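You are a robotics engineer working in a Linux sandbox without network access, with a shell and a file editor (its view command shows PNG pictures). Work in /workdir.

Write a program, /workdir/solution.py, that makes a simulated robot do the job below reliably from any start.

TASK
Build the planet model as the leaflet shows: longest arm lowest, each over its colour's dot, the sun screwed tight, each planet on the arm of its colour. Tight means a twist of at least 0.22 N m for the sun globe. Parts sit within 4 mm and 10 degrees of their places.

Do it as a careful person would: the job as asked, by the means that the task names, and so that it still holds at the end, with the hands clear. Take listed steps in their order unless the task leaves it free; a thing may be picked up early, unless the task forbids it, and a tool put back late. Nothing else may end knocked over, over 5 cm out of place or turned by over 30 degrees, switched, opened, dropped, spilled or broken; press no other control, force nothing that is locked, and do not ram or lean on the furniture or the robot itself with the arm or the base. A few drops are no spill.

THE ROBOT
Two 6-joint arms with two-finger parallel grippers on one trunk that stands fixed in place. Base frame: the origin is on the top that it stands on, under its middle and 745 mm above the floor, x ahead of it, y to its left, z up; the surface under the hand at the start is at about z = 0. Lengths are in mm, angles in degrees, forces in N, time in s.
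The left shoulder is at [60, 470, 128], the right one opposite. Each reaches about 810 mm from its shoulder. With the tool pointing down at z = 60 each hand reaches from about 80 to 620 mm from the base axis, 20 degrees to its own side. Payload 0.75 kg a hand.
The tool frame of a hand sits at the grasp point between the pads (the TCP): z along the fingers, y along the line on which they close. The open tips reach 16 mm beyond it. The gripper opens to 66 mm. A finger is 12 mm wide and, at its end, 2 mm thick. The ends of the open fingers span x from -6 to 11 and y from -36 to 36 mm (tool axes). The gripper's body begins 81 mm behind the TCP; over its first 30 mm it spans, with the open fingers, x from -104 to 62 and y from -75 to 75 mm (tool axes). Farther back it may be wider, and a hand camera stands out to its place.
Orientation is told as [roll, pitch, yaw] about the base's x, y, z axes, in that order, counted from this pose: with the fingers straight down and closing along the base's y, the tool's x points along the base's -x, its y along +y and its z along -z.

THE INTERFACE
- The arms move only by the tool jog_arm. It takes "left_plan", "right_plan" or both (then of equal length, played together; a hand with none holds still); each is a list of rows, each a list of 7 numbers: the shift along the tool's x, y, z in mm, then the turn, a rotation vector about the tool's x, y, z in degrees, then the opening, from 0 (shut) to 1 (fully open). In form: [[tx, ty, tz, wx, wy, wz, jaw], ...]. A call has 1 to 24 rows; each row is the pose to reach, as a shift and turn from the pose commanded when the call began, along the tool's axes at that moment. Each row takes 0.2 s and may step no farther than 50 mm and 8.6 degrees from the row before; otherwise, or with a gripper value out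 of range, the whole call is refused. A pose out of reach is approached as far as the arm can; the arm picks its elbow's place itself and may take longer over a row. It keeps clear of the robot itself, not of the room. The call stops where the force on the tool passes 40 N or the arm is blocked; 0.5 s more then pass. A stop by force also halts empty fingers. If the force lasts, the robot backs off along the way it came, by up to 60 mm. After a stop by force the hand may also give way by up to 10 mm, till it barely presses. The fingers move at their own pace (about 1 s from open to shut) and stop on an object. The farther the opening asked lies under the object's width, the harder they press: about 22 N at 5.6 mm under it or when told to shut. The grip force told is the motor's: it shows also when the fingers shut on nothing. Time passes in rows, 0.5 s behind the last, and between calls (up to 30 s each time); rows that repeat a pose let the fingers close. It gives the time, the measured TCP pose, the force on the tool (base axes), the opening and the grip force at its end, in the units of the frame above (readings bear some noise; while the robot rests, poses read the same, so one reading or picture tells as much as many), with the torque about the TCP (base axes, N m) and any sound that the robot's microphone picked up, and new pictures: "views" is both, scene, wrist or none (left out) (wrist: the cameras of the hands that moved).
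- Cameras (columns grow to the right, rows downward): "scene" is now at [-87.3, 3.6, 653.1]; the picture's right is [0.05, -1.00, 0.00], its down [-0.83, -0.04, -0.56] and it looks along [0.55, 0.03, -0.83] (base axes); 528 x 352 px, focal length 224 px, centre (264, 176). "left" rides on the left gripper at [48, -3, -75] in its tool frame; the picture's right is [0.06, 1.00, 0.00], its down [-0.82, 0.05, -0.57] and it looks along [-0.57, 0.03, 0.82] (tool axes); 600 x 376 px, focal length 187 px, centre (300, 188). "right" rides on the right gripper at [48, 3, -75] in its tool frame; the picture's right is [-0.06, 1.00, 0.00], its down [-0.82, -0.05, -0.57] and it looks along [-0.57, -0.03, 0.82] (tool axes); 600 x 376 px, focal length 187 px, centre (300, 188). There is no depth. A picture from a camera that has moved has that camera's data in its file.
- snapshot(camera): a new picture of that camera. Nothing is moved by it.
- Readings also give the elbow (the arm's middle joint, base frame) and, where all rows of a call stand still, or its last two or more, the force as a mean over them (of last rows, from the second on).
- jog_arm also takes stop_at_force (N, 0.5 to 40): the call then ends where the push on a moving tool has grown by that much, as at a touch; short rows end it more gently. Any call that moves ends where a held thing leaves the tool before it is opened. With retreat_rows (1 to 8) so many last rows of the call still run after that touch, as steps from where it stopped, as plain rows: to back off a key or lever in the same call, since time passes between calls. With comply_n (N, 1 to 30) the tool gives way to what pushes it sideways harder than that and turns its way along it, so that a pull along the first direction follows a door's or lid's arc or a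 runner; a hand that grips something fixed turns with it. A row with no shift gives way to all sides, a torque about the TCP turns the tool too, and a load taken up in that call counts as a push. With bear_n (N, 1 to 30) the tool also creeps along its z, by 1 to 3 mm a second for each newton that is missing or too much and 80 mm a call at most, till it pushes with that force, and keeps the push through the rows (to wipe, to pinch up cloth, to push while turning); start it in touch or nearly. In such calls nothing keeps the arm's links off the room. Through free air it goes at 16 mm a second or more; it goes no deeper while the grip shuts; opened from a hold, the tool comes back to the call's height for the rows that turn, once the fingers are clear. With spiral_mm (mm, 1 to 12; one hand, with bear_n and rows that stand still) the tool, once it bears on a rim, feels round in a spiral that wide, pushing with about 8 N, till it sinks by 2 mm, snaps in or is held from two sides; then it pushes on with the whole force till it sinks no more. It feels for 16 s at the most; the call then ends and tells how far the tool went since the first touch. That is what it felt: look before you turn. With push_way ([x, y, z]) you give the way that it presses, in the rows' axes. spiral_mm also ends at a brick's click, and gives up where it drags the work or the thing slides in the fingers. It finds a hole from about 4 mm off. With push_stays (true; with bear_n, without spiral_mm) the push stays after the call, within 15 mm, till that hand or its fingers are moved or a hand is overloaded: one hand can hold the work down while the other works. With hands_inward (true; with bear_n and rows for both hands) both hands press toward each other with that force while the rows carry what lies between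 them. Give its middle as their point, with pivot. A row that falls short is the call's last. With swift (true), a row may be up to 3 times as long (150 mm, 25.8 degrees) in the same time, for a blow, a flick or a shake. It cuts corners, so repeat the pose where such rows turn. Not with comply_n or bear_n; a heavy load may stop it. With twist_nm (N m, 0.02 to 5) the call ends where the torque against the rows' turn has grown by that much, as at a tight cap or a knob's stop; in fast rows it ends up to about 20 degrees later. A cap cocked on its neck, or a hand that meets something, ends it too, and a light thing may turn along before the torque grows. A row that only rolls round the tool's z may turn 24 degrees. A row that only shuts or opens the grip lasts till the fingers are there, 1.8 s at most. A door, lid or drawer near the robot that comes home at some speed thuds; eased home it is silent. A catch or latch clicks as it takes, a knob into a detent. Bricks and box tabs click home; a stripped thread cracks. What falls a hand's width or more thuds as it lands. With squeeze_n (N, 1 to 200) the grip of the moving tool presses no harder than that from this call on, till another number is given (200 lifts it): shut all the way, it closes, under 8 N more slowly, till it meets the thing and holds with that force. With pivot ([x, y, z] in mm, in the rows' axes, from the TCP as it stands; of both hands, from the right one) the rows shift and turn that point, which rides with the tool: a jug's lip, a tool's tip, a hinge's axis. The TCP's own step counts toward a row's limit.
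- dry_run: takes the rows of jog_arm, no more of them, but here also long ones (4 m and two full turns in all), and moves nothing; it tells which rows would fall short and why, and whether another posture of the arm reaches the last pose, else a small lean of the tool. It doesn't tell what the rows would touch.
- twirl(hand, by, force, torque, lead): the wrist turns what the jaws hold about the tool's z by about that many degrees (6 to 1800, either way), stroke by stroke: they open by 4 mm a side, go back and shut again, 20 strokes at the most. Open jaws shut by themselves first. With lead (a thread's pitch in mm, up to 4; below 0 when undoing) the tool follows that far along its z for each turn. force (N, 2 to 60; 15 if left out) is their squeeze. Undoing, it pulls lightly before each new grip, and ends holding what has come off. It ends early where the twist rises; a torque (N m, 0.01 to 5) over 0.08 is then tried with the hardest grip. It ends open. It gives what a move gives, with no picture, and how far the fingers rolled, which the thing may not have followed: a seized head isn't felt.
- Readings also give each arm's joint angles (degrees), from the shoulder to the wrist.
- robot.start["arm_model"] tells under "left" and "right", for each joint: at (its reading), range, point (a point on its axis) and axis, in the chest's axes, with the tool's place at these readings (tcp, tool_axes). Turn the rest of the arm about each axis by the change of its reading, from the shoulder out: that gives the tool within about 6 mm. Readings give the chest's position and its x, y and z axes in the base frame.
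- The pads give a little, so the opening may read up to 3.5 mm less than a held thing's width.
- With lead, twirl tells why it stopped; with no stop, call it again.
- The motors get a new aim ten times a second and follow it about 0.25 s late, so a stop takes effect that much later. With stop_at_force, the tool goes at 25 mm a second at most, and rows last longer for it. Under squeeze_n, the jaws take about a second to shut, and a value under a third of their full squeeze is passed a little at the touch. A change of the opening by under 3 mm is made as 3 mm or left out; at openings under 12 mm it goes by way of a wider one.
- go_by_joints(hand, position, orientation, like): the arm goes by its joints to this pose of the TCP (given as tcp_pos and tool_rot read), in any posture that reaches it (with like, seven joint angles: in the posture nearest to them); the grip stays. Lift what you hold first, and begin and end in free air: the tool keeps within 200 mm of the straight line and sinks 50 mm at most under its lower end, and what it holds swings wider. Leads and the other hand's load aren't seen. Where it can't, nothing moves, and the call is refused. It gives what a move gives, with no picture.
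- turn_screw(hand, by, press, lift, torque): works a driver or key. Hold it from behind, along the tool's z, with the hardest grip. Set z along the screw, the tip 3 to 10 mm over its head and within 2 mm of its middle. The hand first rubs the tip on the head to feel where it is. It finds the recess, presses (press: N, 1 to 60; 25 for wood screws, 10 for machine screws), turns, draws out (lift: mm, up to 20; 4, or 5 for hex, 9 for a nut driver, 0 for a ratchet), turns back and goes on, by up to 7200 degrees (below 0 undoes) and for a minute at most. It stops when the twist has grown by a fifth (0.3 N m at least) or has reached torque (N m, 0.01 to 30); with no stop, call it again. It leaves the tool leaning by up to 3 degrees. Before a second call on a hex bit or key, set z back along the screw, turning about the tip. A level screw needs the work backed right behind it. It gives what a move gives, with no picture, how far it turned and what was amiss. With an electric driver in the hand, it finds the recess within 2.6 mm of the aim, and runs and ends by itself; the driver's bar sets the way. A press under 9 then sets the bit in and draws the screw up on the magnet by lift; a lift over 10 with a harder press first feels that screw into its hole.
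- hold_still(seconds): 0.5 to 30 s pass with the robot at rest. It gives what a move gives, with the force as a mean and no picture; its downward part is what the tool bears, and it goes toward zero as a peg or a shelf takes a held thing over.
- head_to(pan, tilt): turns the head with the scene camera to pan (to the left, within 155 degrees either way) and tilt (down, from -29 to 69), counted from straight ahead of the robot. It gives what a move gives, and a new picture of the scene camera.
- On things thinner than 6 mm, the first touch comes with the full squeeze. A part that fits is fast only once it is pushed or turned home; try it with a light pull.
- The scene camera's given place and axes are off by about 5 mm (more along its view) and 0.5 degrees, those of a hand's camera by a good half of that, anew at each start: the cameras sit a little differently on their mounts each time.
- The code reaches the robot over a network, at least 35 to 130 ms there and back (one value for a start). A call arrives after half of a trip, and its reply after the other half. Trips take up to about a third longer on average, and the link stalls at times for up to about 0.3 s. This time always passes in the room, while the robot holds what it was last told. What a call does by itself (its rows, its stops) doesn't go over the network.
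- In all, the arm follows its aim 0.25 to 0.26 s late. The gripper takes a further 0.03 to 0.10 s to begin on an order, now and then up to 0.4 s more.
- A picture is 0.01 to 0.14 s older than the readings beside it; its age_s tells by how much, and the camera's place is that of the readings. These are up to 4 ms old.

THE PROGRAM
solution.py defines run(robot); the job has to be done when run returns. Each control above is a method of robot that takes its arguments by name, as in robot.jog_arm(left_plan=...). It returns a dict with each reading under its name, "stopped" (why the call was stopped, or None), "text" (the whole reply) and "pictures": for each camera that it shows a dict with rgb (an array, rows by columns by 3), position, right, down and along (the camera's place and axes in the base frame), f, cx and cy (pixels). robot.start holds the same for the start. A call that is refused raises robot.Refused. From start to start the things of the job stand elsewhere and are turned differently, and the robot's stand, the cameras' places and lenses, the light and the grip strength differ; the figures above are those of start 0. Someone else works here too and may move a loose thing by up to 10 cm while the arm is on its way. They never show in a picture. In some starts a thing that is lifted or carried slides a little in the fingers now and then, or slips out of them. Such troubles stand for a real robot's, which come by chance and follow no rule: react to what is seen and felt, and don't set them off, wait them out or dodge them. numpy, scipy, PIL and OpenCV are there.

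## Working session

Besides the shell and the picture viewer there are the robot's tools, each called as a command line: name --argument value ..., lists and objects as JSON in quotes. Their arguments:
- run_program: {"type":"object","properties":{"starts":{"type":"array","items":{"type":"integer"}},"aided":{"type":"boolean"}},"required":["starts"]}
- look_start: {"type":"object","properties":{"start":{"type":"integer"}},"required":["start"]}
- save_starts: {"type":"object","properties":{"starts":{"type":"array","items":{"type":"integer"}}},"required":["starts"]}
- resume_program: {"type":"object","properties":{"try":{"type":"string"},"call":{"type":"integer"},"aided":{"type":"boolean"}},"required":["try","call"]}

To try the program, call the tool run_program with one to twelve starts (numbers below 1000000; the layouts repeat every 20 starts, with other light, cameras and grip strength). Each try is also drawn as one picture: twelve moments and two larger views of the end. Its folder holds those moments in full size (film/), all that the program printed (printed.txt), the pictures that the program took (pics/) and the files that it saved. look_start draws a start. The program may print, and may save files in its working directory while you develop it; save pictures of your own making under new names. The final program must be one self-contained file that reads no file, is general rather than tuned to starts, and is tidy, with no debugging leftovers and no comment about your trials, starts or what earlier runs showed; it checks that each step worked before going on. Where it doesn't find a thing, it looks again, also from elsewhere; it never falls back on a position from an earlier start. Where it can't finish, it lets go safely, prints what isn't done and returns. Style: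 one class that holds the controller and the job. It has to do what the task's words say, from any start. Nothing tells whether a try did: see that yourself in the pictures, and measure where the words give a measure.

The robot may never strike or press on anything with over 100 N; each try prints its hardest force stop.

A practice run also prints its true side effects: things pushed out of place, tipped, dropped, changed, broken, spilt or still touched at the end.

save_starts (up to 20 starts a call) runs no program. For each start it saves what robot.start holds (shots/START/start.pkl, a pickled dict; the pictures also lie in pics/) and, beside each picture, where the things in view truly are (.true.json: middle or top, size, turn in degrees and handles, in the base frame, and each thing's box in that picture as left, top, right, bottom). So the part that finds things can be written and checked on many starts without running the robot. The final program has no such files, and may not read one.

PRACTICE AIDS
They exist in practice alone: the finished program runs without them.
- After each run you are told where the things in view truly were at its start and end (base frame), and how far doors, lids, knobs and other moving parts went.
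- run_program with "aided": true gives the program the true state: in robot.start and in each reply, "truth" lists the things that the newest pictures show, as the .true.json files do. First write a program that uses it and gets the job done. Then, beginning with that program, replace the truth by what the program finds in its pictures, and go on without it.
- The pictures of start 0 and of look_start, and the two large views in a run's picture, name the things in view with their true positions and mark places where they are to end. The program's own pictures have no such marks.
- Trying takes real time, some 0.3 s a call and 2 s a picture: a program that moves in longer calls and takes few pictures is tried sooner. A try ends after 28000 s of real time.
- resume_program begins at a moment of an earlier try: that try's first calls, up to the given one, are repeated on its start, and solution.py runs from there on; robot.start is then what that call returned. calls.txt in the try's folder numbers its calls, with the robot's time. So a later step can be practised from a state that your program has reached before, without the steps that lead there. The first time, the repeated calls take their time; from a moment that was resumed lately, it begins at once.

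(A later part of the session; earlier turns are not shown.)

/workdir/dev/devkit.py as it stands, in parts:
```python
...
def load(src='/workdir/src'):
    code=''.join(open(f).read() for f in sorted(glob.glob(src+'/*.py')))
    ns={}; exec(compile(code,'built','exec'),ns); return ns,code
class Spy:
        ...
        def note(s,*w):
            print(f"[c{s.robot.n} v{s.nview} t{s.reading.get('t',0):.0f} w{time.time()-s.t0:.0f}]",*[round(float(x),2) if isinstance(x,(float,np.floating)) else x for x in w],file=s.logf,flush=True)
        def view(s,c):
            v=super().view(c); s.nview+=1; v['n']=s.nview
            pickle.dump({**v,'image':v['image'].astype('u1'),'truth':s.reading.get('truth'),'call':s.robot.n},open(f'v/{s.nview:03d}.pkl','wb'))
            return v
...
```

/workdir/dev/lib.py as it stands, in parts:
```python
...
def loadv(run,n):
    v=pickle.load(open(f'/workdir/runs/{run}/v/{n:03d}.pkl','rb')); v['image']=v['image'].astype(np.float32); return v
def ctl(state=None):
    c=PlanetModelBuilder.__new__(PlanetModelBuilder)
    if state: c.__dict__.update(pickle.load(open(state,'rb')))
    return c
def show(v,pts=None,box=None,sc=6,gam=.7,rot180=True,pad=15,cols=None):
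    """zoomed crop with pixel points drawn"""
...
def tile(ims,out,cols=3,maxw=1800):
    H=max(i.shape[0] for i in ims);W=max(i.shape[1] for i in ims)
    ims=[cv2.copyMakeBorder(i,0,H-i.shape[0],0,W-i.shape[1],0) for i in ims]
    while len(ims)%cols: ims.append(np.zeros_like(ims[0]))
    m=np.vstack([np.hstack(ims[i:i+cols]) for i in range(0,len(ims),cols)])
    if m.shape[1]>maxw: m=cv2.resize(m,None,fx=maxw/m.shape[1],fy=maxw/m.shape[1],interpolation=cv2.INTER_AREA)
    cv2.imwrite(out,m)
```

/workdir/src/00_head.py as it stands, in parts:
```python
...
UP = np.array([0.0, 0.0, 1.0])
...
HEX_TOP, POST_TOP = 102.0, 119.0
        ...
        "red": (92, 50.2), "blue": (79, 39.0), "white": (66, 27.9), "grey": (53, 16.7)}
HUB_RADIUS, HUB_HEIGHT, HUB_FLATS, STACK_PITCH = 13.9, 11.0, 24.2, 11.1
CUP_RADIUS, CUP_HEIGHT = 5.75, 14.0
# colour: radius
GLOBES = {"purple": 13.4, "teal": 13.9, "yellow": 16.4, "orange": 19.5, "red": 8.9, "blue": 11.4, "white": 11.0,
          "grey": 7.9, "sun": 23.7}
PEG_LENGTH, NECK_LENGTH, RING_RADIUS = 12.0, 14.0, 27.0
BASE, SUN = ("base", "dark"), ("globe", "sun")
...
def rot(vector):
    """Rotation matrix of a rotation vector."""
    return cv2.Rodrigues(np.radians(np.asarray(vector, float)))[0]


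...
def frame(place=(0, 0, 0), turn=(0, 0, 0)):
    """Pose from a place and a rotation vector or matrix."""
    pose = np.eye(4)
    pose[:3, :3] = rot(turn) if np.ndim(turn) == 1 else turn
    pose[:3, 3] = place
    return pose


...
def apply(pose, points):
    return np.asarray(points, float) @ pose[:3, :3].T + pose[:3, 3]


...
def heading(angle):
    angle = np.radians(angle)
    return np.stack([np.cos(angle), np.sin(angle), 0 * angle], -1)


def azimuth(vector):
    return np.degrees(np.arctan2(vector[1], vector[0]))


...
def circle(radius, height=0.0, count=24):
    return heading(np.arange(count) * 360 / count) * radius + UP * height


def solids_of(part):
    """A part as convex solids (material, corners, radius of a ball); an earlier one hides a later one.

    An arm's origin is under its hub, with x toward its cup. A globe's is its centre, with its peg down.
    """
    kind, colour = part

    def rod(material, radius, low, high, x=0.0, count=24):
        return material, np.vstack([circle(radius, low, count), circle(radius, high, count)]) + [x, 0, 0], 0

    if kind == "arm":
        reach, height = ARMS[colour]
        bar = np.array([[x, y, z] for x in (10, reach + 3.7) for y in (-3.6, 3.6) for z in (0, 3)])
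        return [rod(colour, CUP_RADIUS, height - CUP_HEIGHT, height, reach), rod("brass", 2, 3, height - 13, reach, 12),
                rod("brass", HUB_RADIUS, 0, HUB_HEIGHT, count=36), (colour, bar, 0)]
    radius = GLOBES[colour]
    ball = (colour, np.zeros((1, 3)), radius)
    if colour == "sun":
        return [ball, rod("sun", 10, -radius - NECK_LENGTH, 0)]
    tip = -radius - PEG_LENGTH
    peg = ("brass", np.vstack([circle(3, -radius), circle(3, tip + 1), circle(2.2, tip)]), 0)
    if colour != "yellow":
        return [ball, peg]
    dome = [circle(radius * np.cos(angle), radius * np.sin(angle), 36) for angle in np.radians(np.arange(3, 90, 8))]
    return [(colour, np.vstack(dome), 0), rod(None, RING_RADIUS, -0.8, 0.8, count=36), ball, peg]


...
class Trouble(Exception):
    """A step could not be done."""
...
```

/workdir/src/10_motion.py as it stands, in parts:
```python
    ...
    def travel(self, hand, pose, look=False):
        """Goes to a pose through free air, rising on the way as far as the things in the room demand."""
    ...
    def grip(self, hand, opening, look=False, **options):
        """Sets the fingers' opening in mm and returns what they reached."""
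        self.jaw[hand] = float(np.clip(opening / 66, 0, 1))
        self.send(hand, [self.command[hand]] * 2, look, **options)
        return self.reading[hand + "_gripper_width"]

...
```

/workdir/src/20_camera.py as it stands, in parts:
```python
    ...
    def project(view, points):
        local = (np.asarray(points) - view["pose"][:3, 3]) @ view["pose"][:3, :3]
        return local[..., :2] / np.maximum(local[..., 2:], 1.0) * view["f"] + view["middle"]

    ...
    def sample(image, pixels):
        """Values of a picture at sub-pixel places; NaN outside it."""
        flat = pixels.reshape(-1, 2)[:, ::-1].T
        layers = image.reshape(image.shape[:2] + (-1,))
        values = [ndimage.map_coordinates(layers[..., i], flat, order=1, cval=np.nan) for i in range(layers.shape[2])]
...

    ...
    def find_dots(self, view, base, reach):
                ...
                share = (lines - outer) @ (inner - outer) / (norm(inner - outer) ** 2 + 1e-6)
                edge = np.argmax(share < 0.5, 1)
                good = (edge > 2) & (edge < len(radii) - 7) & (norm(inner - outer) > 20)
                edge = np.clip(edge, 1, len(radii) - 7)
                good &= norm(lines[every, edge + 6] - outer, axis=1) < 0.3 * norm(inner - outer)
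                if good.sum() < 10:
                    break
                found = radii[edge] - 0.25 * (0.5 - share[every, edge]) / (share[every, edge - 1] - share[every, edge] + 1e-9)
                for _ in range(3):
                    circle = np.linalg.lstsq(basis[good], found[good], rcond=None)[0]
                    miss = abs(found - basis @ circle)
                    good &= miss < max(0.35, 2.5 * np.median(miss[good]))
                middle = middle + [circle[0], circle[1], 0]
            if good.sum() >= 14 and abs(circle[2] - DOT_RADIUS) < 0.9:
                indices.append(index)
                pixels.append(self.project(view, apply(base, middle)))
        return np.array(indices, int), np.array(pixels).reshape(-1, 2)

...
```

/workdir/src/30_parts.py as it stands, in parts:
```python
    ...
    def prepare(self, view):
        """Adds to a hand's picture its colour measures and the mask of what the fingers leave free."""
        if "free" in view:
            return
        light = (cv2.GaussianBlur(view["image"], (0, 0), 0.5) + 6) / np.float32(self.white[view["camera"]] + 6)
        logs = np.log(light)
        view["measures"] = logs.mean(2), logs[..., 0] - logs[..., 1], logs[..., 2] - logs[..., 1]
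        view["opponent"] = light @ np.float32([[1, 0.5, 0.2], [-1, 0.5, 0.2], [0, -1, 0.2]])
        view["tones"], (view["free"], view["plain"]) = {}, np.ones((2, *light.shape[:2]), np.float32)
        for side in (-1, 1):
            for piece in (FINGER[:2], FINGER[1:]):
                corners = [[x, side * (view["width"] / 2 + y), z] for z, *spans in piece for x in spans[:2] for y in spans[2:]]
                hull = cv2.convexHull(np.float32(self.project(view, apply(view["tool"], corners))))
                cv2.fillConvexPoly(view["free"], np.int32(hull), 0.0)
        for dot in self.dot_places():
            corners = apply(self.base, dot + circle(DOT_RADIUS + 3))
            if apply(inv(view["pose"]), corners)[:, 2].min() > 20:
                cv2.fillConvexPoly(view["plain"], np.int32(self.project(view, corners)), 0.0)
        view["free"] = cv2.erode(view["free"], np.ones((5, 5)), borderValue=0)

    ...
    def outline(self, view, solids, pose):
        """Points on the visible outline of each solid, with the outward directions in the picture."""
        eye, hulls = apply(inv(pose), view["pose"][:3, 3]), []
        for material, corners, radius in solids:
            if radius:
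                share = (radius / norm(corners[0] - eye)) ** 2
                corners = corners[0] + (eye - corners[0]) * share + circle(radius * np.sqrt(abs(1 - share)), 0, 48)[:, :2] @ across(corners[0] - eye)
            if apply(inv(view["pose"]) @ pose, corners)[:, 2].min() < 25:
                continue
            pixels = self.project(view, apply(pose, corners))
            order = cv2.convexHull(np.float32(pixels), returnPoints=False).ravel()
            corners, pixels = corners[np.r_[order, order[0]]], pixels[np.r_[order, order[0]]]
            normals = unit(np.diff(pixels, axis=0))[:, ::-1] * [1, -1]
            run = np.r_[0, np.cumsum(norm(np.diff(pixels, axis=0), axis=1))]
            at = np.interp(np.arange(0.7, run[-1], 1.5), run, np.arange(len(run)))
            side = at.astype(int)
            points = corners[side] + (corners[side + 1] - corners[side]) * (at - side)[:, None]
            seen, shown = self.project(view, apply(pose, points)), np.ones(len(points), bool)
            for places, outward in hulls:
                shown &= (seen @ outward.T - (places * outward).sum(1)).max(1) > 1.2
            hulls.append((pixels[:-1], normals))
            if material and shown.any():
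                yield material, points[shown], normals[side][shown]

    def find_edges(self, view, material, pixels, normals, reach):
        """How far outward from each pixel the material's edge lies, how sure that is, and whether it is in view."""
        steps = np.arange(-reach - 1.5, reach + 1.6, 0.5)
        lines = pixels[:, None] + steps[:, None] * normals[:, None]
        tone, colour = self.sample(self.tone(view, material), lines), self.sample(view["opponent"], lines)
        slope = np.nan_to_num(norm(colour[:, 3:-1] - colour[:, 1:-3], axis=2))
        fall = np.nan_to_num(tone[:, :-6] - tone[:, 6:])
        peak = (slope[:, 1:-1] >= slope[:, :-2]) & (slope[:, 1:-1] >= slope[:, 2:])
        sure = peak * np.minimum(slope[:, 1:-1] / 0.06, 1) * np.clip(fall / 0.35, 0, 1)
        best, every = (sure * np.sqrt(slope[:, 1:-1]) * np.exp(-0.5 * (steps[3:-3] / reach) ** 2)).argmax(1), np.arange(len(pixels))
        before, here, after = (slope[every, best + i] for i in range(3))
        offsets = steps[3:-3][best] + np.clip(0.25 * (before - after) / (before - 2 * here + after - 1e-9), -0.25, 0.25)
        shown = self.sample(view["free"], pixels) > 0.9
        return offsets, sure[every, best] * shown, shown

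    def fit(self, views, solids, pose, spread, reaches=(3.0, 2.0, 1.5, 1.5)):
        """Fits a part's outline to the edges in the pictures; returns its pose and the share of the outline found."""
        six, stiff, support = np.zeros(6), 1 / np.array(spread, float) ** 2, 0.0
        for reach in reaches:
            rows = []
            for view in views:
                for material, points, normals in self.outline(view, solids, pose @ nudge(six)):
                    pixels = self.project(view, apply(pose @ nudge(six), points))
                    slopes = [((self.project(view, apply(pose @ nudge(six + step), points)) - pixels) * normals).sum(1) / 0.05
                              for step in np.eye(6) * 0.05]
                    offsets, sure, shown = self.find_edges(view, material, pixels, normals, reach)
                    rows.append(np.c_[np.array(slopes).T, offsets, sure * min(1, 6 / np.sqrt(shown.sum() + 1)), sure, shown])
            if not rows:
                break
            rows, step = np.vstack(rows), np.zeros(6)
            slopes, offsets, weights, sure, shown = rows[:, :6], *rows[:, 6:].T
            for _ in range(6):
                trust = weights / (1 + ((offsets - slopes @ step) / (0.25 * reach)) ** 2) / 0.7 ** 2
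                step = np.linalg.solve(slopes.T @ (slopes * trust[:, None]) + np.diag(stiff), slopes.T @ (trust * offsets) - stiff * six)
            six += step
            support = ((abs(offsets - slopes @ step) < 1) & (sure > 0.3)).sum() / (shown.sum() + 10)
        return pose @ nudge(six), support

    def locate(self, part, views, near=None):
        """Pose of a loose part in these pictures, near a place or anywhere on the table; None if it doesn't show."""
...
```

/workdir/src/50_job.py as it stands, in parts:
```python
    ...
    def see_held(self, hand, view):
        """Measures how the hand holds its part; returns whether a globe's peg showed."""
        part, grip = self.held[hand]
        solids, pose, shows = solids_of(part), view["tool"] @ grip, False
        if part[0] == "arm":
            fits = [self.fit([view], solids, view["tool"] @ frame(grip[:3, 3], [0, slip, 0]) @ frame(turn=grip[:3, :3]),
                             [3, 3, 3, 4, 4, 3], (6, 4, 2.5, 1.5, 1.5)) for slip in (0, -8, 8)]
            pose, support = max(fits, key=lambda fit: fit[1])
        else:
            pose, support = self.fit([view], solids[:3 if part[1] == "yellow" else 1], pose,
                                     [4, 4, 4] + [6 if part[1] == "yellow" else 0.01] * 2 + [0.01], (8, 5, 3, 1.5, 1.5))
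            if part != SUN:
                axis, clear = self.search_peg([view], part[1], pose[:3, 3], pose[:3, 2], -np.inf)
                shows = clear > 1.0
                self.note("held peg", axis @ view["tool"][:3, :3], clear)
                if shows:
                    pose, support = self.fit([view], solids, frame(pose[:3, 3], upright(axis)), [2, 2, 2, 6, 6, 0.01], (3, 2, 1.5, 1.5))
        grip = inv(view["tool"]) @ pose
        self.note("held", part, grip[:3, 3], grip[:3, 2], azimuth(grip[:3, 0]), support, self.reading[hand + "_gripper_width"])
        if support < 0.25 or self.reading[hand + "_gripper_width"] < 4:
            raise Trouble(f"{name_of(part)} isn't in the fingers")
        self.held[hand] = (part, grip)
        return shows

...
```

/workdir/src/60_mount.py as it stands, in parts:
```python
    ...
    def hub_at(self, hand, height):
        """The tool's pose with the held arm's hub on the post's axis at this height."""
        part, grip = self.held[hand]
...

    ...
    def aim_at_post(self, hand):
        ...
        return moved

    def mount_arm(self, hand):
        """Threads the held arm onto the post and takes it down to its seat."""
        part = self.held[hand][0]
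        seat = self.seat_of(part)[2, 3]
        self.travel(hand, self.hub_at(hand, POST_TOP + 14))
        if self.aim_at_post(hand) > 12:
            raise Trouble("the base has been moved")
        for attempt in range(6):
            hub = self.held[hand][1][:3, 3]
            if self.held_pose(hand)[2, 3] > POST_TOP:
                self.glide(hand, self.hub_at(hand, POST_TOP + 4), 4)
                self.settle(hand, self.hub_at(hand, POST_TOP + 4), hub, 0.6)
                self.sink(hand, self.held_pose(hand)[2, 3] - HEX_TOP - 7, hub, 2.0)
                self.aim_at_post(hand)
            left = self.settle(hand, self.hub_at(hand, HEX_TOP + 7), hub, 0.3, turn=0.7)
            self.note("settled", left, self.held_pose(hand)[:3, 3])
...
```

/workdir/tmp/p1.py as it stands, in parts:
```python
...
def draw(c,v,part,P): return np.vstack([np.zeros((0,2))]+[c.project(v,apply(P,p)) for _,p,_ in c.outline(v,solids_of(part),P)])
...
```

resume_program --try "015_start0" --call 38

```text
start 0: the program crashed; ended at 189 s after 42 calls; force stops 0; side effects: planet arm0 is still touched; picture: runs/016_start0/film.png
truly, at the start (base frame, mm): planet model base middle [354.0, 97.0, 60.0], turned -38.0 degrees; purple planet arm middle [302.0, 352.0, 55.0], turned 1.0 degrees; neptune globe middle [364.0, -173.0, 27.0], turned 107.0 degrees; teal planet arm middle [292.0, 468.0, 50.0], turned 1.0 degrees; uranus globe middle [183.0, -440.0, 10.0], turned -36.0 degrees; yellow planet arm middle [286.0, 294.0, 44.0], turned 1.0 degrees; saturn globe middle [340.0, -265.0, 33.0], turned 180.0 degrees; orange planet arm middle [277.0, 410.0, 39.0], turned 1.0 degrees; jupiter globe middle [422.0, -147.0, 34.0], turned 142.0 degrees; red planet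 arm middle [443.0, 412.0, 33.0], turned -179.0 degrees; mars globe middle [255.0, -298.0, 23.0], turned -67.0 degrees; blue planet arm middle [451.0, 296.0, 28.0], turned -179.0 degrees; earth globe middle [340.0, -345.0, 27.0], turned 180.0 degrees; white planet arm middle [455.0, 470.0, 22.0], turned -179.0 degrees; venus globe middle [191.0, -185.0, 25.0], turned 175.0 degrees; grey planet arm middle [463.0, 354.0, 17.0], turned -179.0 degrees
truly, at the end (base frame, mm): planet model base middle [309.0, -9.0, 60.0], turned -74.0 degrees; purple planet arm middle [258.0, -68.0, 175.0], turned -73.0 degrees; neptune globe middle [364.0, -173.0, 27.0], turned 107.0 degrees; teal planet arm middle [292.0, 468.0, 50.0], turned 1.0 degrees; uranus globe middle [183.0, -440.0, 10.0], turned -36.0 degrees; yellow planet arm middle [286.0, 294.0, 44.0], turned 1.0 degrees; saturn globe middle [340.0, -265.0, 33.0], turned 180.0 degrees; orange planet arm middle [277.0, 410.0, 39.0], turned 1.0 degrees; jupiter globe middle [422.0, -147.0, 34.0], turned 142.0 degrees; mars globe middle [255.0, -298.0, 23.0], turned -67.0 degrees; blue planet arm middle [451.0, 296.0, 28.0], turned -179.0 degrees; earth globe middle [340.0, -345.0, 27.0], turned 180.0 degrees; venus globe middle [191.0, -185.0, 25.0], turned 175.0 degrees; mercury globe middle [503.0, -156.0, 6.0], turned 117.0 degrees; sun globe middle [440.0, -345.0, 39.0], turned 180.0 degrees; planet board middle [340.0, -265.0, 11.0], turned -90.0 degrees
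resumed (np.float64(0.0), '/workdir/runs/015_start0/state_ready.pkl')
Traceback (most recent call last):
  File "solution.py", line 10, in run
    c.mount_arm('left'); c.save('arm_'+part[1])
    ~~~~~~~~~~~^^^^^^^^
  File "built", line 1392, in mount_arm
Trouble: the base has been moved
```

```bash
cd /workdir; cut -c1-190 runs/016_start0/log.txt; cat > tmp/tr.py <<'E'
import sys,pickle,glob
for f in sorted(glob.glob(f'/workdir/runs/{sys.argv[1]}/v/*.pkl')):
    v=pickle.load(open(f,'rb'))
    for t in v.get('truth') or []:
        if any(k in t['name'] for k in sys.argv[2:]): print(v['n'],t)
E
ls runs/016_start0/pics | tail -3
```

```text
[c40 v30 t123 w3] base 8 [348.66  98.54   0.22] -38.18 0.09
[c42 v31 t126 w6] base 7 [348.44  98.25   0.05] -38.18 0.12
[c50 v31 t136 w13] at grip [-0.61  0.51 -1.07]
[c51 v31 t138 w14] gripped ('base', 'dark') 11.8 12 22.0
[c54 v31 t146 w24] base carried [228.14   4.61   7.34]
[c59 v32 t157 w34] base 7 [228.56   3.18  -0.01] -74.27 0.11
[c59 v32 t157 w34] STATE base call 59
[c64 v34 t167 w42] located ('arm', 'purple') 0.91 0.89 [223.98 352.92   8.05] 0.26
[c67 v35 t170 w45] pick ('arm', 'purple') [223.98 352.92   8.05] [224.38 353.13   6.6 ] [224.11 353.09   7.51] 0.9 0.34
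[c74 v35 t179 w50] at grip [-0.32  0.17  0.06]
[c75 v35 t181 w52] gripped ('arm', 'purple') 23.6 24.2 21.4
[c78 v36 t184 w57] held ('arm', 'purple') [-2.25  0.56 20.21] [-0.01 -0.01 -1.  ] 151.33 0.86 23.6
[c78 v36 t184 w57] STATE held_purple call 78
[c80 v37 t189 w62] base 7 [302.21  -7.18  -0.02] -74.46 0.14
[c80 v37 t189 w63] held ('arm', 'purple') [-1.63  0.61 19.55] [-0.   -0.01 -1.  ] 152.1 0.72 23.6
[c80 v37 t189 w63] aim [-32.12 -67.39 128.07] [-0.41  0.56 -0.53]
102_left.png
105_left.json
105_left.png
```

```bash
cd /workdir; cat > tmp/v1.py <<'E'
import sys; sys.path.insert(0,'/workdir/tmp')
from p1 import *
run,state=sys.argv[1:3]; c=ctl(f'/workdir/runs/{run}/state_{state}.pkl'); ims=[]
for n in map(int,sys.argv[3:]):
    v=loadv(run,n); h=v['camera']; c.reading[h+'_gripper_width']=v['width']; c.see_held(h,v); part,g=c.held[h]
    pts=draw(c,v,part,v['tool']@g); print(g[:3,3],g[:3,2],azimuth(g[:3,0]))
    ims.append(show(v,[pts[::2]],sc=4,pad=25))
tile(ims,'/workdir/tmp/m1.png',len(ims))
E
python3 tmp/v1.py 016_start0 held_purple 36 37
```

```text
[-2.92  0.51 20.91] [ 0.07 -0.01 -1.  ] 149.91346236861636
[-2.76  0.38 20.34] [ 0.19 -0.01 -0.98] 148.451035703618
```

View /workdir/tmp/m1.png

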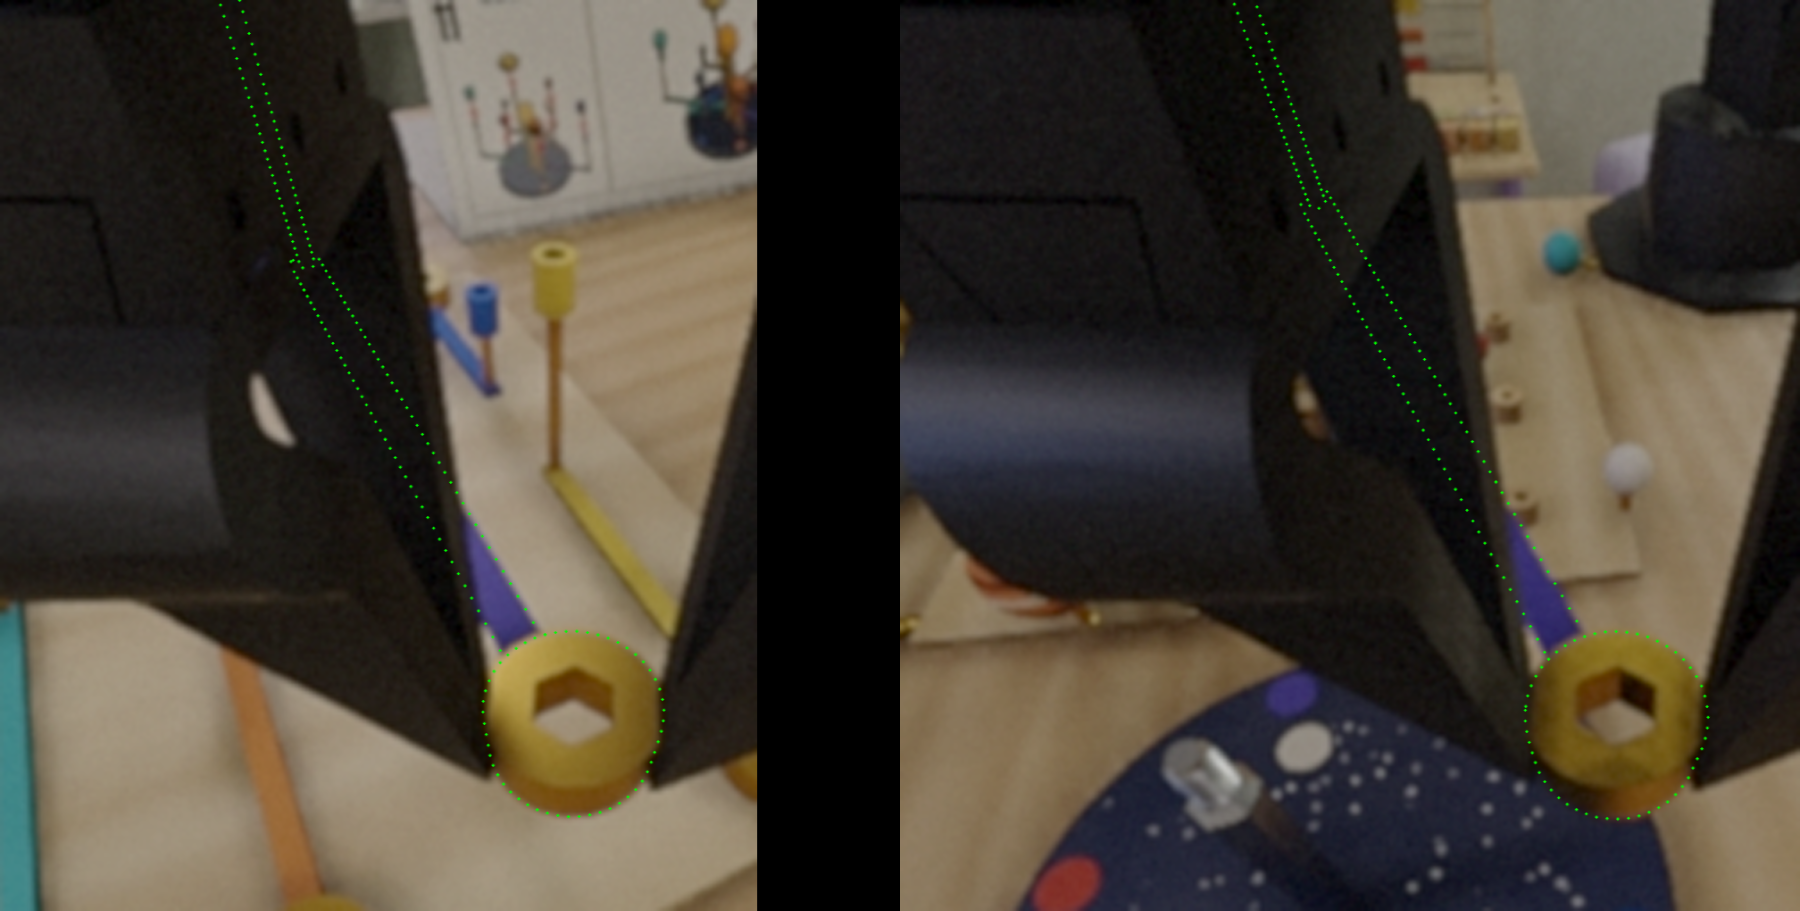

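```bash
cd /workdir; python3 - <<'E'
p='/workdir/src/00_head.py'; s=open(p).read()
s=s.replace("""        return [rod(colour, CUP_RADIUS, height - CUP_HEIGHT, height, reach), rod("brass", 2, 3, height - 13, reach, 12),
                rod("brass", HUB_RADIUS, 0, HUB_HEIGHT, count=36), (colour, bar, 0)]""",
"""        bore = heading(np.arange(30, 360, 60.0)) * BORE_RADIUS
        return [rod(colour, CUP_RADIUS, height - CUP_HEIGHT, height, reach), rod("brass", 2, 3, height - 13, reach, 12),
                ("rim", bore + UP * HUB_HEIGHT, 0), ("far rim", bore, 0), ("rim", circle(HUB_RADIUS, HUB_HEIGHT, 36), 0),
                rod("brass", HUB_RADIUS, 0, HUB_HEIGHT, count=36), (colour, bar, 0)]""")
s=s.replace("""    An arm's origin is under""","""    A rim is a sharp edge on a hub's top, a far rim the one that shows through its bore.
    An arm's origin is under""")
s=s.replace("HUB_RADIUS, HUB_HEIGHT, HUB_FLATS, STACK_PITCH = 13.9, 11.0, 24.2, 11.1","HUB_RADIUS, HUB_HEIGHT, HUB_FLATS, BORE_RADIUS, STACK_PITCH = 13.9, 11.0, 24.2, 7.2, 11.1")
open(p,'w').write(s)
p='/workdir/src/30_parts.py'; s=open(p).read()
s=s.replace("""            if radius:
                share""","""            if material in ("rim", "far rim") and (norm(eye) > 230 or eye[2] < 0.6 * norm(eye)):
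                continue
            if radius:
                share""")
s=s.replace("""            for places, outward in hulls:
                shown &= (seen @ outward.T - (places * outward).sum(1)).max(1) > 1.2
            hulls.append((pixels[:-1], normals))
""","""            outside = [(seen @ outward.T - (places * outward).sum(1)).max(1) for places, outward in hulls]
            if material == "far rim":
                shown = outside[-1] < -2.5
            else:
                shown = np.all([shown] + [distance > 1.2 for distance in outside], 0)
                hulls.append((pixels[:-1], normals))
""")
s=s.replace("""        tone, colour = self.sample(self.tone(view, material), lines), self.sample(view["opponent"], lines)
        slope = np.nan_to_num(norm(colour[:, 3:-1] - colour[:, 1:-3], axis=2))
        fall = np.nan_to_num(tone[:, :-6] - tone[:, 6:])
""","""        rim = material in ("rim", "far rim")
        tone, colour = self.sample(self.tone(view, "brass" if rim else material), lines), self.sample(view["opponent"], lines)
        slope = np.nan_to_num(norm(colour[:, 3:-1] - colour[:, 1:-3], axis=2))
        fall = np.nan_to_num(np.maximum(tone[:, :-6], tone[:, 6:]) if rim else tone[:, :-6] - tone[:, 6:])
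""")
s=s.replace('''reaches=(3.0, 2.0, 1.5, 1.5)):
        """Fits a part's outline to the edges in the pictures; returns its pose and the share of the outline found."""
        six, stiff, support = np.zeros(6), 1 / np.array(spread, float) ** 2, 0.0
''','''reaches=(3.0, 2.0, 1.5, 1.5), axes=None):
        """Fits a part's outline to the edges in the pictures; returns its pose and the share of the outline found.

        `spread` is how far it may shift along and turn about its own axes, or those of the pose `axes`.
        """
        turn = np.kron(np.eye(2), np.eye(3) if axes is None else pose[:3, :3].T @ axes[:3, :3])
        six, stiff, support = np.zeros(6), turn @ np.diag(1 / np.array(spread, float) ** 2) @ turn.T, 0.0
''')
s=s.replace("+ np.diag(stiff), slopes.T @ (trust * offsets) - stiff * six)","+ stiff, slopes.T @ (trust * offsets) - stiff @ six)")
open(p,'w').write(s)
p='/workdir/src/50_job.py'; s=open(p).read()
s=s.replace("""            fits = [self.fit([view], solids, view["tool"] @ frame(grip[:3, 3], [0, slip, 0]) @ frame(turn=grip[:3, :3]),
                             [3, 3, 3, 4, 4, 3], (6, 4, 2.5, 1.5, 1.5)) for slip in (0, -8, 8)]
            pose, support = max(fits, key=lambda fit: fit[1])
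""","""            pose = self.fit([view], [solid for solid in solids if "rim" not in solid[0]], pose, [4, 2, 4, 0.5, 2, 0.5], (7, 4), view["tool"])[0]
            fits = [self.fit([view], solids, frame(pose[:3, 3], rot(view["tool"][:3, 1] * slip) @ pose[:3, :3]),
                             [3, 2, 3, 0.7, 8, 2], (3, 2, 1.5, 1.2), view["tool"]) for slip in (0, -10, 10)]
            pose, support = max(fits, key=lambda fit: fit[1])
            self.note("fits", [np.round([*(inv(view["tool"]) @ p)[:3, 3], (inv(view["tool"]) @ p)[0, 2], s], 2) for p, s in fits])
""")
open(p,'w').write(s)
E
sed -i 's/^run,state=sys.argv\[1:3\]; c=ctl(\(.*\)); ims=\[\]/run,state=sys.argv[1:3]; c=ctl(\1); c.note=print; ims=[]/; s/ims.append(show(v,\[pts\[::2\]\],sc=4,pad=25))/x,y=c.project(v,apply(v["tool"]@g,[0,0,5])).astype(int); ims.append(show(v,[pts],box=[x-40,y-40,x+40,y+45],sc=7))/; s/; print(g.*//' tmp/v1.py; python3 tmp/v1.py 016_start0 held_purple 36 37
```

```text
fits [array([-2.78,  0.47, 20.92,  0.04,  0.9 ]), array([-2.8 ,  0.48, 20.93,  0.04,  0.9 ]), array([-2.77,  0.47, 20.92,  0.03,  0.89])]
held ('arm', 'purple') [-2.78  0.47 20.92] [ 0.04 -0.01 -1.  ] 150.60096807186085 0.9041916167664671 23.6
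fits [array([-2.09,  0.57, 20.13,  0.02,  0.85]), array([-0.28,  0.88, 16.85,  0.28,  0.5 ]), array([-2.03,  0.6 , 20.06,  0.02,  0.84])]
held ('arm', 'purple') [-2.09  0.57 20.13] [ 0.02 -0.01 -1.  ] 151.71319139947596 0.8452380952380952 23.6
```

View /workdir/tmp/m1.png

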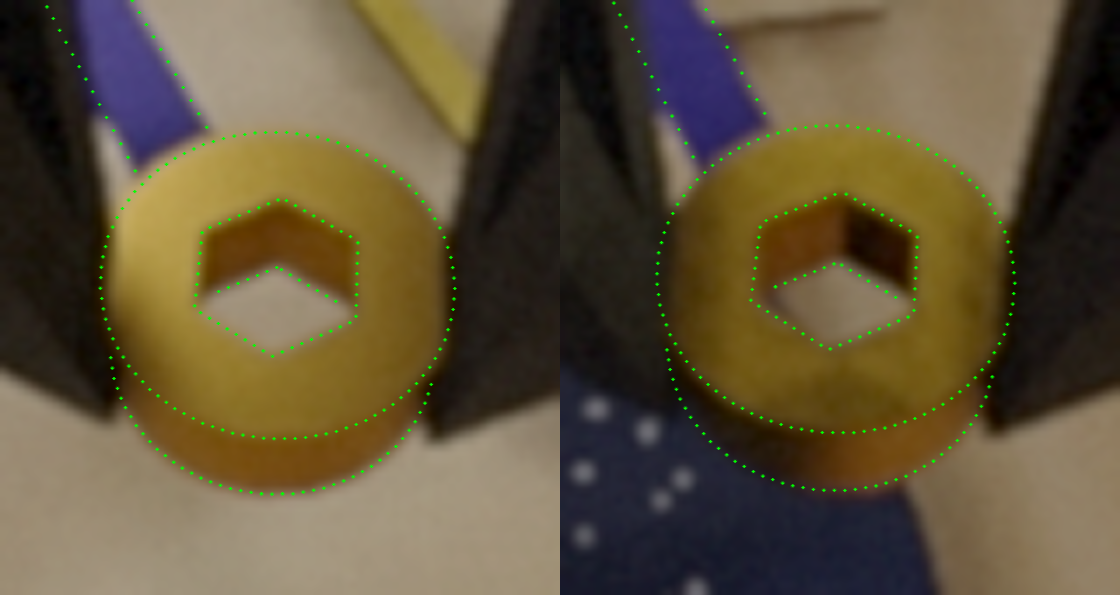

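```bash
cd /workdir; cat > tmp/g3.py <<'E'
import sys; sys.path.insert(0,'/workdir/tmp')
from p1 import *
GAM=[1,1.6,2.2]; res={(k,g):[] for k in GLOBES for g in GAM}
def relin(c,v,g):
    c.prepare(v); L=(v['image']/np.float32(c.white[v['camera']]))**g; L=cv2.GaussianBlur(L,(0,0),.5)/g*1.5**(g-1)
    v['opponent']=np.float32(L)@np.float32([[1, 0.5, 0.2], [-1, 0.5, 0.2], [0, -1, 0.2]])
for s in (0,5,9,10,12,14,16,18,19):
    c,D=load(s); c.note=lambda *a:0; V=D['right']['survey']; W=V+D['right']['hover']
    P0={k:c.locate(('globe',k),V) for k in GLOBES}
    for g in GAM:
      for v in W: relin(c,v,g)
      for k in GLOBES:
        P=P0[k]; R=GLOBES[k]
        if P is None: continue
        for it in range(3):
            sol=[(k,np.zeros((1,3)),R)]; P=c.fit(W,sol,frame(P[:3,3]),[3,3,3,.01,.01,.01],(2,1.5))[0]; d=[]
            for v in W:
                for m,p,n in c.outline(v,sol,P):
                    px=c.project(v,apply(P,p)); off,sure,sh=c.find_edges(v,m,px,n,2.5); z=apply(inv(v['pose']),P[:3,3])[2]
                    if z<330: d+=list(off[sure>.5]*z/187)
            R+=np.median(d)
        res[k,g].append(R)
for k in GLOBES: print(k,*[f"{np.median(res[k,g]):.2f}±{np.std(res[k,g]):.2f}" for g in GAM])
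for s in (0,5):
  print({t['name'][:3]:t['size'] for t in load(s)[1]['truth'] if 'globe' in t['name']})
E
python3 tmp/g3.py
```

```text
purple 13.31±0.09 13.43±0.03 13.57±0.05
teal 13.76±0.10 13.95±0.09 14.08±0.12
yellow 16.34±0.13 16.33±0.14 16.29±0.11
orange 19.57±0.25 19.52±0.22 19.38±0.28
red 8.75±0.24 8.85±0.21 8.87±0.24
blue 11.18±0.18 11.39±0.08 11.48±0.10
white 10.97±0.07 10.90±0.05 10.87±0.06
grey 7.82±0.37 7.93±0.31 7.96±0.16
sun 23.68±0.22 23.80±0.15 23.69±0.21
{'nep': [27.0, 25.0, 39.0], 'ura': [28.0, 26.0, 40.0], 'sat': [54.0, 54.0, 45.0], 'jup': [39.0, 37.0, 51.0], 'mar': [18.0, 17.0, 30.0], 'ear': [23.0, 22.0, 35.0], 'ven': [22.0, 21.0, 34.0]}
{'nep': [27.0, 25.0, 39.0], 'ura': [28.0, 26.0, 40.0], 'sat': [54.0, 54.0, 45.0], 'jup': [39.0, 37.0, 51.0], 'mar': [18.0, 17.0, 30.0], 'ear': [23.0, 22.0, 35.0], 'ven': [22.0, 21.0, 34.0]}
```

```bash
cd /workdir; python3 - <<'E'
p='/workdir/src/30_parts.py'; s=open(p).read()
s=s.replace("""        view["opponent"] = light @ np.float32([[1, 0.5, 0.2], [-1, 0.5, 0.2], [0, -1, 0.2]])
""","""        # contrasts as the eye sees them, to choose an edge, and in linear light, to place it
        opponents = np.float32([[1, 0.5, 0.2], [-1, 0.5, 0.2], [0, -1, 0.2]])
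        linear = cv2.GaussianBlur((view["image"] / np.float32(self.white[view["camera"]])) ** 2, (0, 0), 0.5)
        view["contrasts"] = np.dstack([light @ opponents, linear @ opponents])
""")
a=s.index("        rim = material in"); b=s.index("        shown = self.sample(view[\"free\"], pixels)")
s=s[:a]+'''        rim = material in ("rim", "far rim")
        tone, colour = self.sample(self.tone(view, "brass" if rim else material), lines), self.sample(view["contrasts"], lines)
        change = np.nan_to_num(colour[:, 3:-1] - colour[:, 1:-3])
        slope, linear = norm(change[..., :3], axis=2), norm(change[..., 3:], axis=2)
        fall = np.nan_to_num(np.maximum(tone[:, :-6], tone[:, 6:]) if rim else tone[:, :-6] - tone[:, 6:])
        peak = (slope[:, 1:-1] >= slope[:, :-2]) & (slope[:, 1:-1] >= slope[:, 2:])
        sure = peak * np.minimum(slope[:, 1:-1] / 0.06, 1) * np.clip(fall / 0.35, 0, 1)
        best, every = (sure * np.sqrt(slope[:, 1:-1]) * np.exp(-0.5 * (steps[3:-3] / reach) ** 2)).argmax(1), np.arange(len(pixels))
        top = np.clip(best + (linear[every, best + 2] > linear[every, best + 1]) - (linear[every, best] > linear[every, best + 1]), 0, len(steps) - 7)
        before, here, after = (linear[every, top + i] for i in range(3))
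        offsets = steps[3:-3][top] + np.clip(0.25 * (before - after) / (before - 2 * here + after - 1e-9), -0.35, 0.35)
'''+s[b:]
open(p,'w').write(s)
p='/workdir/src/00_head.py'; s=open(p).read()
a=s.index('GLOBES = {'); b=s.index('PEG_LENGTH,')
s=s[:a]+'''GLOBES = {"purple": 13.5, "teal": 14.0, "yellow": 16.4, "orange": 19.5, "red": 8.9, "blue": 11.45, "white": 10.9,
          "grey": 7.95, "sun": 23.8}
'''+s[b:]
open(p,'w').write(s)
E
python3 tmp/v1.py 016_start0 held_purple 36 37
cat >> tmp/v1.py <<'E'
for n in map(int,sys.argv[3:]):
    v=loadv(run,n); c.note=lambda *a:0; c.see_held(h,v); P=v['tool']@c.held[h][1]
    for m,p,nn in c.outline(v,solids_of(part),P):
        off,sure,sh=c.find_edges(v,m,c.project(v,apply(P,p)),nn,1.5); k=sure>.4
        if k.sum(): print(n,m,k.sum(),np.mean(off[k]).round(2),np.std(off[k]).round(2))
E
python3 tmp/v1.py 016_start0 held_purple 36 37 | tail -10
```

```text
fits [array([-1.73,  0.45, 19.32,  0.01,  0.9 ]), array([-1.77,  0.45, 19.38,  0.01,  0.92]), array([-1.74,  0.45, 19.38,  0.01,  0.91])]
held ('arm', 'purple') [-1.77  0.45 19.38] [ 0.01 -0.01 -1.  ] 151.64920316237257 0.9156626506024096 23.6
fits [array([-1.65,  0.37, 19.2 ,  0.01,  0.83]), array([-1.66,  0.37, 19.2 ,  0.01,  0.82]), array([-1.62,  0.37, 19.14,  0.01,  0.83])]
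held ('arm', 'purple') [-1.65  0.37 19.2 ] [ 0.01 -0.   -1.  ] 151.5915574156114 0.8323353293413174 23.6
36 rim 49 -0.3 0.3
36 far rim 14 0.04 0.13
36 rim 51 0.05 0.18
36 brass 30 0.07 0.15
36 purple 9 0.1 0.15
37 rim 49 -0.19 0.34
37 far rim 14 0.03 0.17
37 rim 53 -0.07 0.41
37 brass 18 0.08 0.16
37 purple 9 0.06 0.22
```

```bash
cd /workdir; sed -i 's/13.9, 11.0, 24.2, 7.2, 11.1/13.9, 11.0, 24.2, 7.08, 11.1/' src/00_head.py; python3 - <<'E'
p='/workdir/src/60_mount.py'; s=open(p).read()
s=s.replace("""        self.travel(hand, self.hub_at(hand, POST_TOP + 14))
        if self.aim_at_post(hand) > 12:
            raise Trouble("the base has been moved")
""","""        for _ in range(3):
            self.travel(hand, self.hub_at(hand, POST_TOP + 12))
            if self.aim_at_post(hand) < 12:
                break
""")
open(p,'w').write(s)
p='/workdir/src/50_job.py'; s=open(p).read()
s=s.replace("""            self.note("fits", [np.round([*(inv(view["tool"]) @ p)[:3, 3], (inv(view["tool"]) @ p)[0, 2], s], 2) for p, s in fits])
""","")
open(p,'w').write(s)
E
```

```text
(no output)
```

resume_program --try "016_start0" --call 78

```text
start 0: the program crashed; ended at 192 s after 4 calls; force stops 0; side effects: planet arm0 is still touched; picture: runs/017_start0/film.png
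truly, at the start (base frame, mm): planet model base middle [354.0, 97.0, 60.0], turned -38.0 degrees; purple planet arm middle [302.0, 352.0, 55.0], turned 1.0 degrees; neptune globe middle [364.0, -173.0, 27.0], turned 107.0 degrees; teal planet arm middle [292.0, 468.0, 50.0], turned 1.0 degrees; uranus globe middle [183.0, -440.0, 10.0], turned -36.0 degrees; yellow planet arm middle [286.0, 294.0, 44.0], turned 1.0 degrees; saturn globe middle [340.0, -265.0, 33.0], turned 180.0 degrees; orange planet arm middle [277.0, 410.0, 39.0], turned 1.0 degrees; jupiter globe middle [422.0, -147.0, 34.0], turned 142.0 degrees; red planet arm middle [443.0, 412.0, 33.0], turned -179.0 degrees; mars globe middle [255.0, -298.0, 23.0], turned -67.0 degrees; blue planet arm middle [451.0, 296.0, 28.0], turned -179.0 degrees; earth globe middle [340.0, -345.0, 27.0], turned 180.0 degrees; white planet arm middle [455.0, 470.0, 22.0], turned -179.0 degrees; venus globe middle [191.0, -185.0, 25.0], turned 175.0 degrees; grey planet arm middle [463.0, 354.0, 17.0], turned -179.0 degrees
truly, at the end (base frame, mm): planet model base middle [309.0, -9.0, 60.0], turned -74.0 degrees; purple planet arm middle [333.0, -81.0, 185.0], turned -73.0 degrees; neptune globe middle [364.0, -173.0, 27.0], turned 107.0 degrees; teal planet arm middle [292.0, 468.0, 50.0], turned 1.0 degrees; uranus globe middle [183.0, -440.0, 10.0], turned -36.0 degrees; yellow planet arm middle [286.0, 294.0, 44.0], turned 1.0 degrees; saturn globe middle [340.0, -265.0, 33.0], turned 180.0 degrees; orange planet arm middle [277.0, 410.0, 39.0], turned 1.0 degrees; jupiter globe middle [422.0, -147.0, 34.0], turned 142.0 degrees; mars globe middle [255.0, -298.0, 23.0], turned -67.0 degrees; blue planet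 arm middle [451.0, 296.0, 28.0], turned -179.0 degrees; earth globe middle [340.0, -345.0, 27.0], turned 180.0 degrees; venus globe middle [191.0, -185.0, 25.0], turned 175.0 degrees; mercury globe middle [503.0, -156.0, 6.0], turned 117.0 degrees; sun globe middle [440.0, -345.0, 39.0], turned 180.0 degrees; planet board middle [340.0, -265.0, 11.0], turned -90.0 degrees
resumed (np.float64(0.0), '/workdir/runs/016_start0/state_held_purple.pkl')
Traceback (most recent call last):
  File "solution.py", line 10, in run
    c.mount_arm('left'); c.save('arm_'+part[1])
    ~~~~~~~~~~~^^^^^^^^
  File "built", line 1416, in mount_arm
  File "built", line 413, in glide
Trouble: the left hand can't reach [303.  -4. 153.]
```

```bash
cd /workdir; cut -c1-190 runs/017_start0/log.txt
```

```text
[c80 v37 t189 w5] base 6 [302.52  -7.24  -0.14] -74.48 0.16
[c80 v37 t189 w5] held ('arm', 'purple') [-1.6   0.41 19.04] [ 0.01 -0.01 -1.  ] 151.53 0.84 23.6
[c80 v37 t189 w5] aim [-30.9  -68.13 128.51] [-1.04 -0.5  -0.02]
[c82 v38 t192 w8] base 5 [302.38  -6.89  -0.08] -74.5 0.15
[c82 v38 t192 w9] held ('arm', 'purple') [-10.06   0.72  28.27] [ 0.25 -0.02 -0.97] 146.74 0.53 23.6
[c82 v38 t192 w9] aim [  8.7   -1.31 128.19] [ -6.06 -12.73   3.93]
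```

```bash
cd /workdir; cp runs/016_start0/state_held_purple.pkl runs/017_start0/; python3 tmp/v1.py 017_start0 held_purple 37 38 | head -2
```

```text
held ('arm', 'purple') [-1.6   0.41 19.04] [ 0.01 -0.01 -1.  ] 151.5308068326196 0.8383233532934131 23.6
held ('arm', 'purple') [-10.06   0.72  28.27] [ 0.25 -0.02 -0.97] 146.7366982858515 0.5253164556962026 23.6
```

View /workdir/tmp/m1.png

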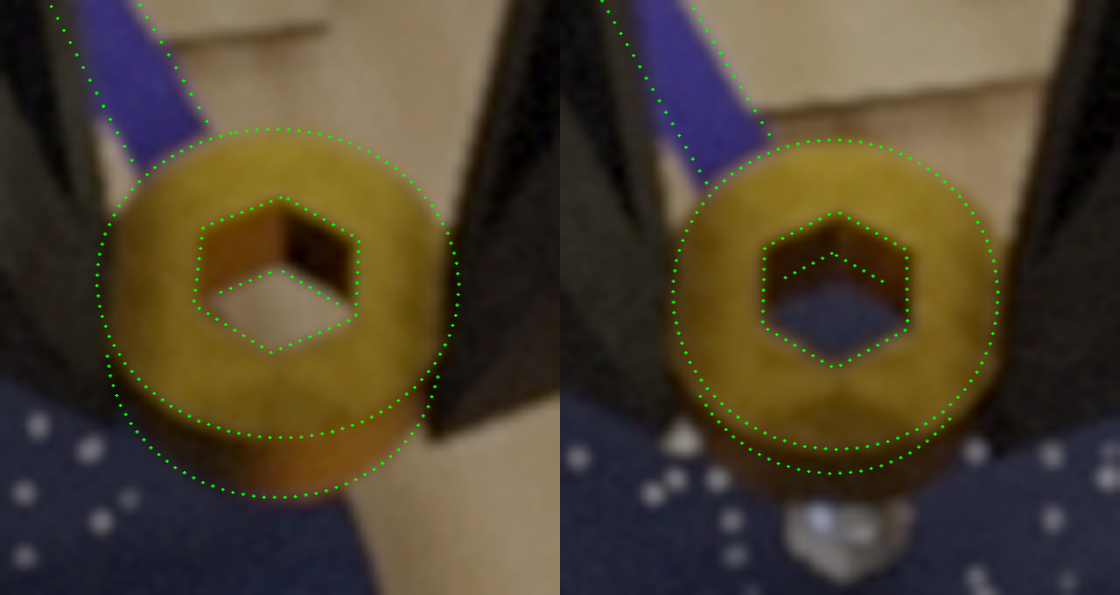

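```bash
cd /workdir; python3 - <<'E'
p='/workdir/src/50_job.py'; s=open(p).read()
a=s.index("            pose = self.fit([view], [solid for"); b=s.index("        else:\n            pose, support = self.fit([view], solids[:3")
s=s[:a]+'''            spread, reaches = [2, 1, 2, 0.7, 4, 1.5], (3, 2, 1.5, 1.2)
            fits = [self.fit([view], solids, pose, spread, reaches, view["tool"])]
            if fits[0][1] < 0.68:
                pivot = view["tool"] @ frame([0, 0, 13])
                fits += [self.fit([view], solids, pivot @ frame([x, 0, z], [0, slip, 0]) @ inv(pivot) @ pose, spread, (4, *reaches), view["tool"])
                         for x, z in ((0, 0), (-3.5, 0), (3.5, 0), (0, 3.5)) for slip in (0, -9, 9, -20, 20, -33, 33)]
            pose, support = max(fits, key=lambda fit: fit[1] + 0.05 * (fit is fits[0]))
'''+s[b:]
open(p,'w').write(s)
E
python3 tmp/v1.py 017_start0 held_purple 37 38 | head -2
```

```text
held ('arm', 'purple') [-1.66  0.4  19.15] [ 0.01 -0.01 -1.  ] 151.44799930515734 0.8353658536585366 23.6
held ('arm', 'purple') [-2.06  0.39 19.66] [ 0.02 -0.   -1.  ] 151.35482768941472 0.7048192771084337 23.6
```

resume_program --try "016_start0" --call 78

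```text
start 0: the program crashed; ended at 271 s after 54 calls; force stops 0; side effects: planet arm1 is still touched; picture: runs/018_start0/film.png
truly, at the start (base frame, mm): planet model base middle [354.0, 97.0, 60.0], turned -38.0 degrees; purple planet arm middle [302.0, 352.0, 55.0], turned 1.0 degrees; neptune globe middle [364.0, -173.0, 27.0], turned 107.0 degrees; teal planet arm middle [292.0, 468.0, 50.0], turned 1.0 degrees; uranus globe middle [183.0, -440.0, 10.0], turned -36.0 degrees; yellow planet arm middle [286.0, 294.0, 44.0], turned 1.0 degrees; saturn globe middle [340.0, -265.0, 33.0], turned 180.0 degrees; orange planet arm middle [277.0, 410.0, 39.0], turned 1.0 degrees; jupiter globe middle [422.0, -147.0, 34.0], turned 142.0 degrees; red planet arm middle [443.0, 412.0, 33.0], turned -179.0 degrees; mars globe middle [255.0, -298.0, 23.0], turned -67.0 degrees; blue planet arm middle [451.0, 296.0, 28.0], turned -179.0 degrees; earth globe middle [340.0, -345.0, 27.0], turned 180.0 degrees; white planet arm middle [455.0, 470.0, 22.0], turned -179.0 degrees; venus globe middle [191.0, -185.0, 25.0], turned 175.0 degrees; grey planet arm middle [463.0, 354.0, 17.0], turned -179.0 degrees
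truly, at the end (base frame, mm): planet model base middle [309.0, -9.0, 60.0], turned -74.0 degrees; purple planet arm middle [330.0, -80.0, 65.0], turned -73.0 degrees; neptune globe middle [364.0, -173.0, 27.0], turned 107.0 degrees; teal planet arm middle [289.0, 54.0, 151.0], turned 107.0 degrees; uranus globe middle [183.0, -440.0, 10.0], turned -36.0 degrees; yellow planet arm middle [286.0, 294.0, 44.0], turned 1.0 degrees; saturn globe middle [340.0, -265.0, 33.0], turned 180.0 degrees; orange planet arm middle [277.0, 410.0, 39.0], turned 1.0 degrees; jupiter globe middle [422.0, -147.0, 34.0], turned 142.0 degrees; red planet arm middle [443.0, 412.0, 33.0], turned -179.0 degrees; mars globe middle [255.0, -298.0, 23.0], turned -67.0 degrees; blue planet arm middle [451.0, 296.0, 28.0], turned -179.0 degrees; earth globe middle [340.0, -345.0, 27.0], turned 180.0 degrees; white planet arm middle [455.0, 470.0, 22.0], turned -179.0 degrees; venus globe middle [191.0, -185.0, 25.0], turned 175.0 degrees; grey planet arm middle [463.0, 354.0, 17.0], turned -179.0 degrees
resumed (np.float64(0.0), '/workdir/runs/016_start0/state_held_purple.pkl')
Traceback (most recent call last):
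  File "solution.py", line 10, in run
    c.mount_arm('left'); c.save('arm_'+part[1])
    ~~~~~~~~~~~^^^^^^^^
  File "built", line 1422, in mount_arm
  File "built", line 1403, in aim_at_post
  File "built", line 1238, in update_base
Trouble: the base's dots don't show
```

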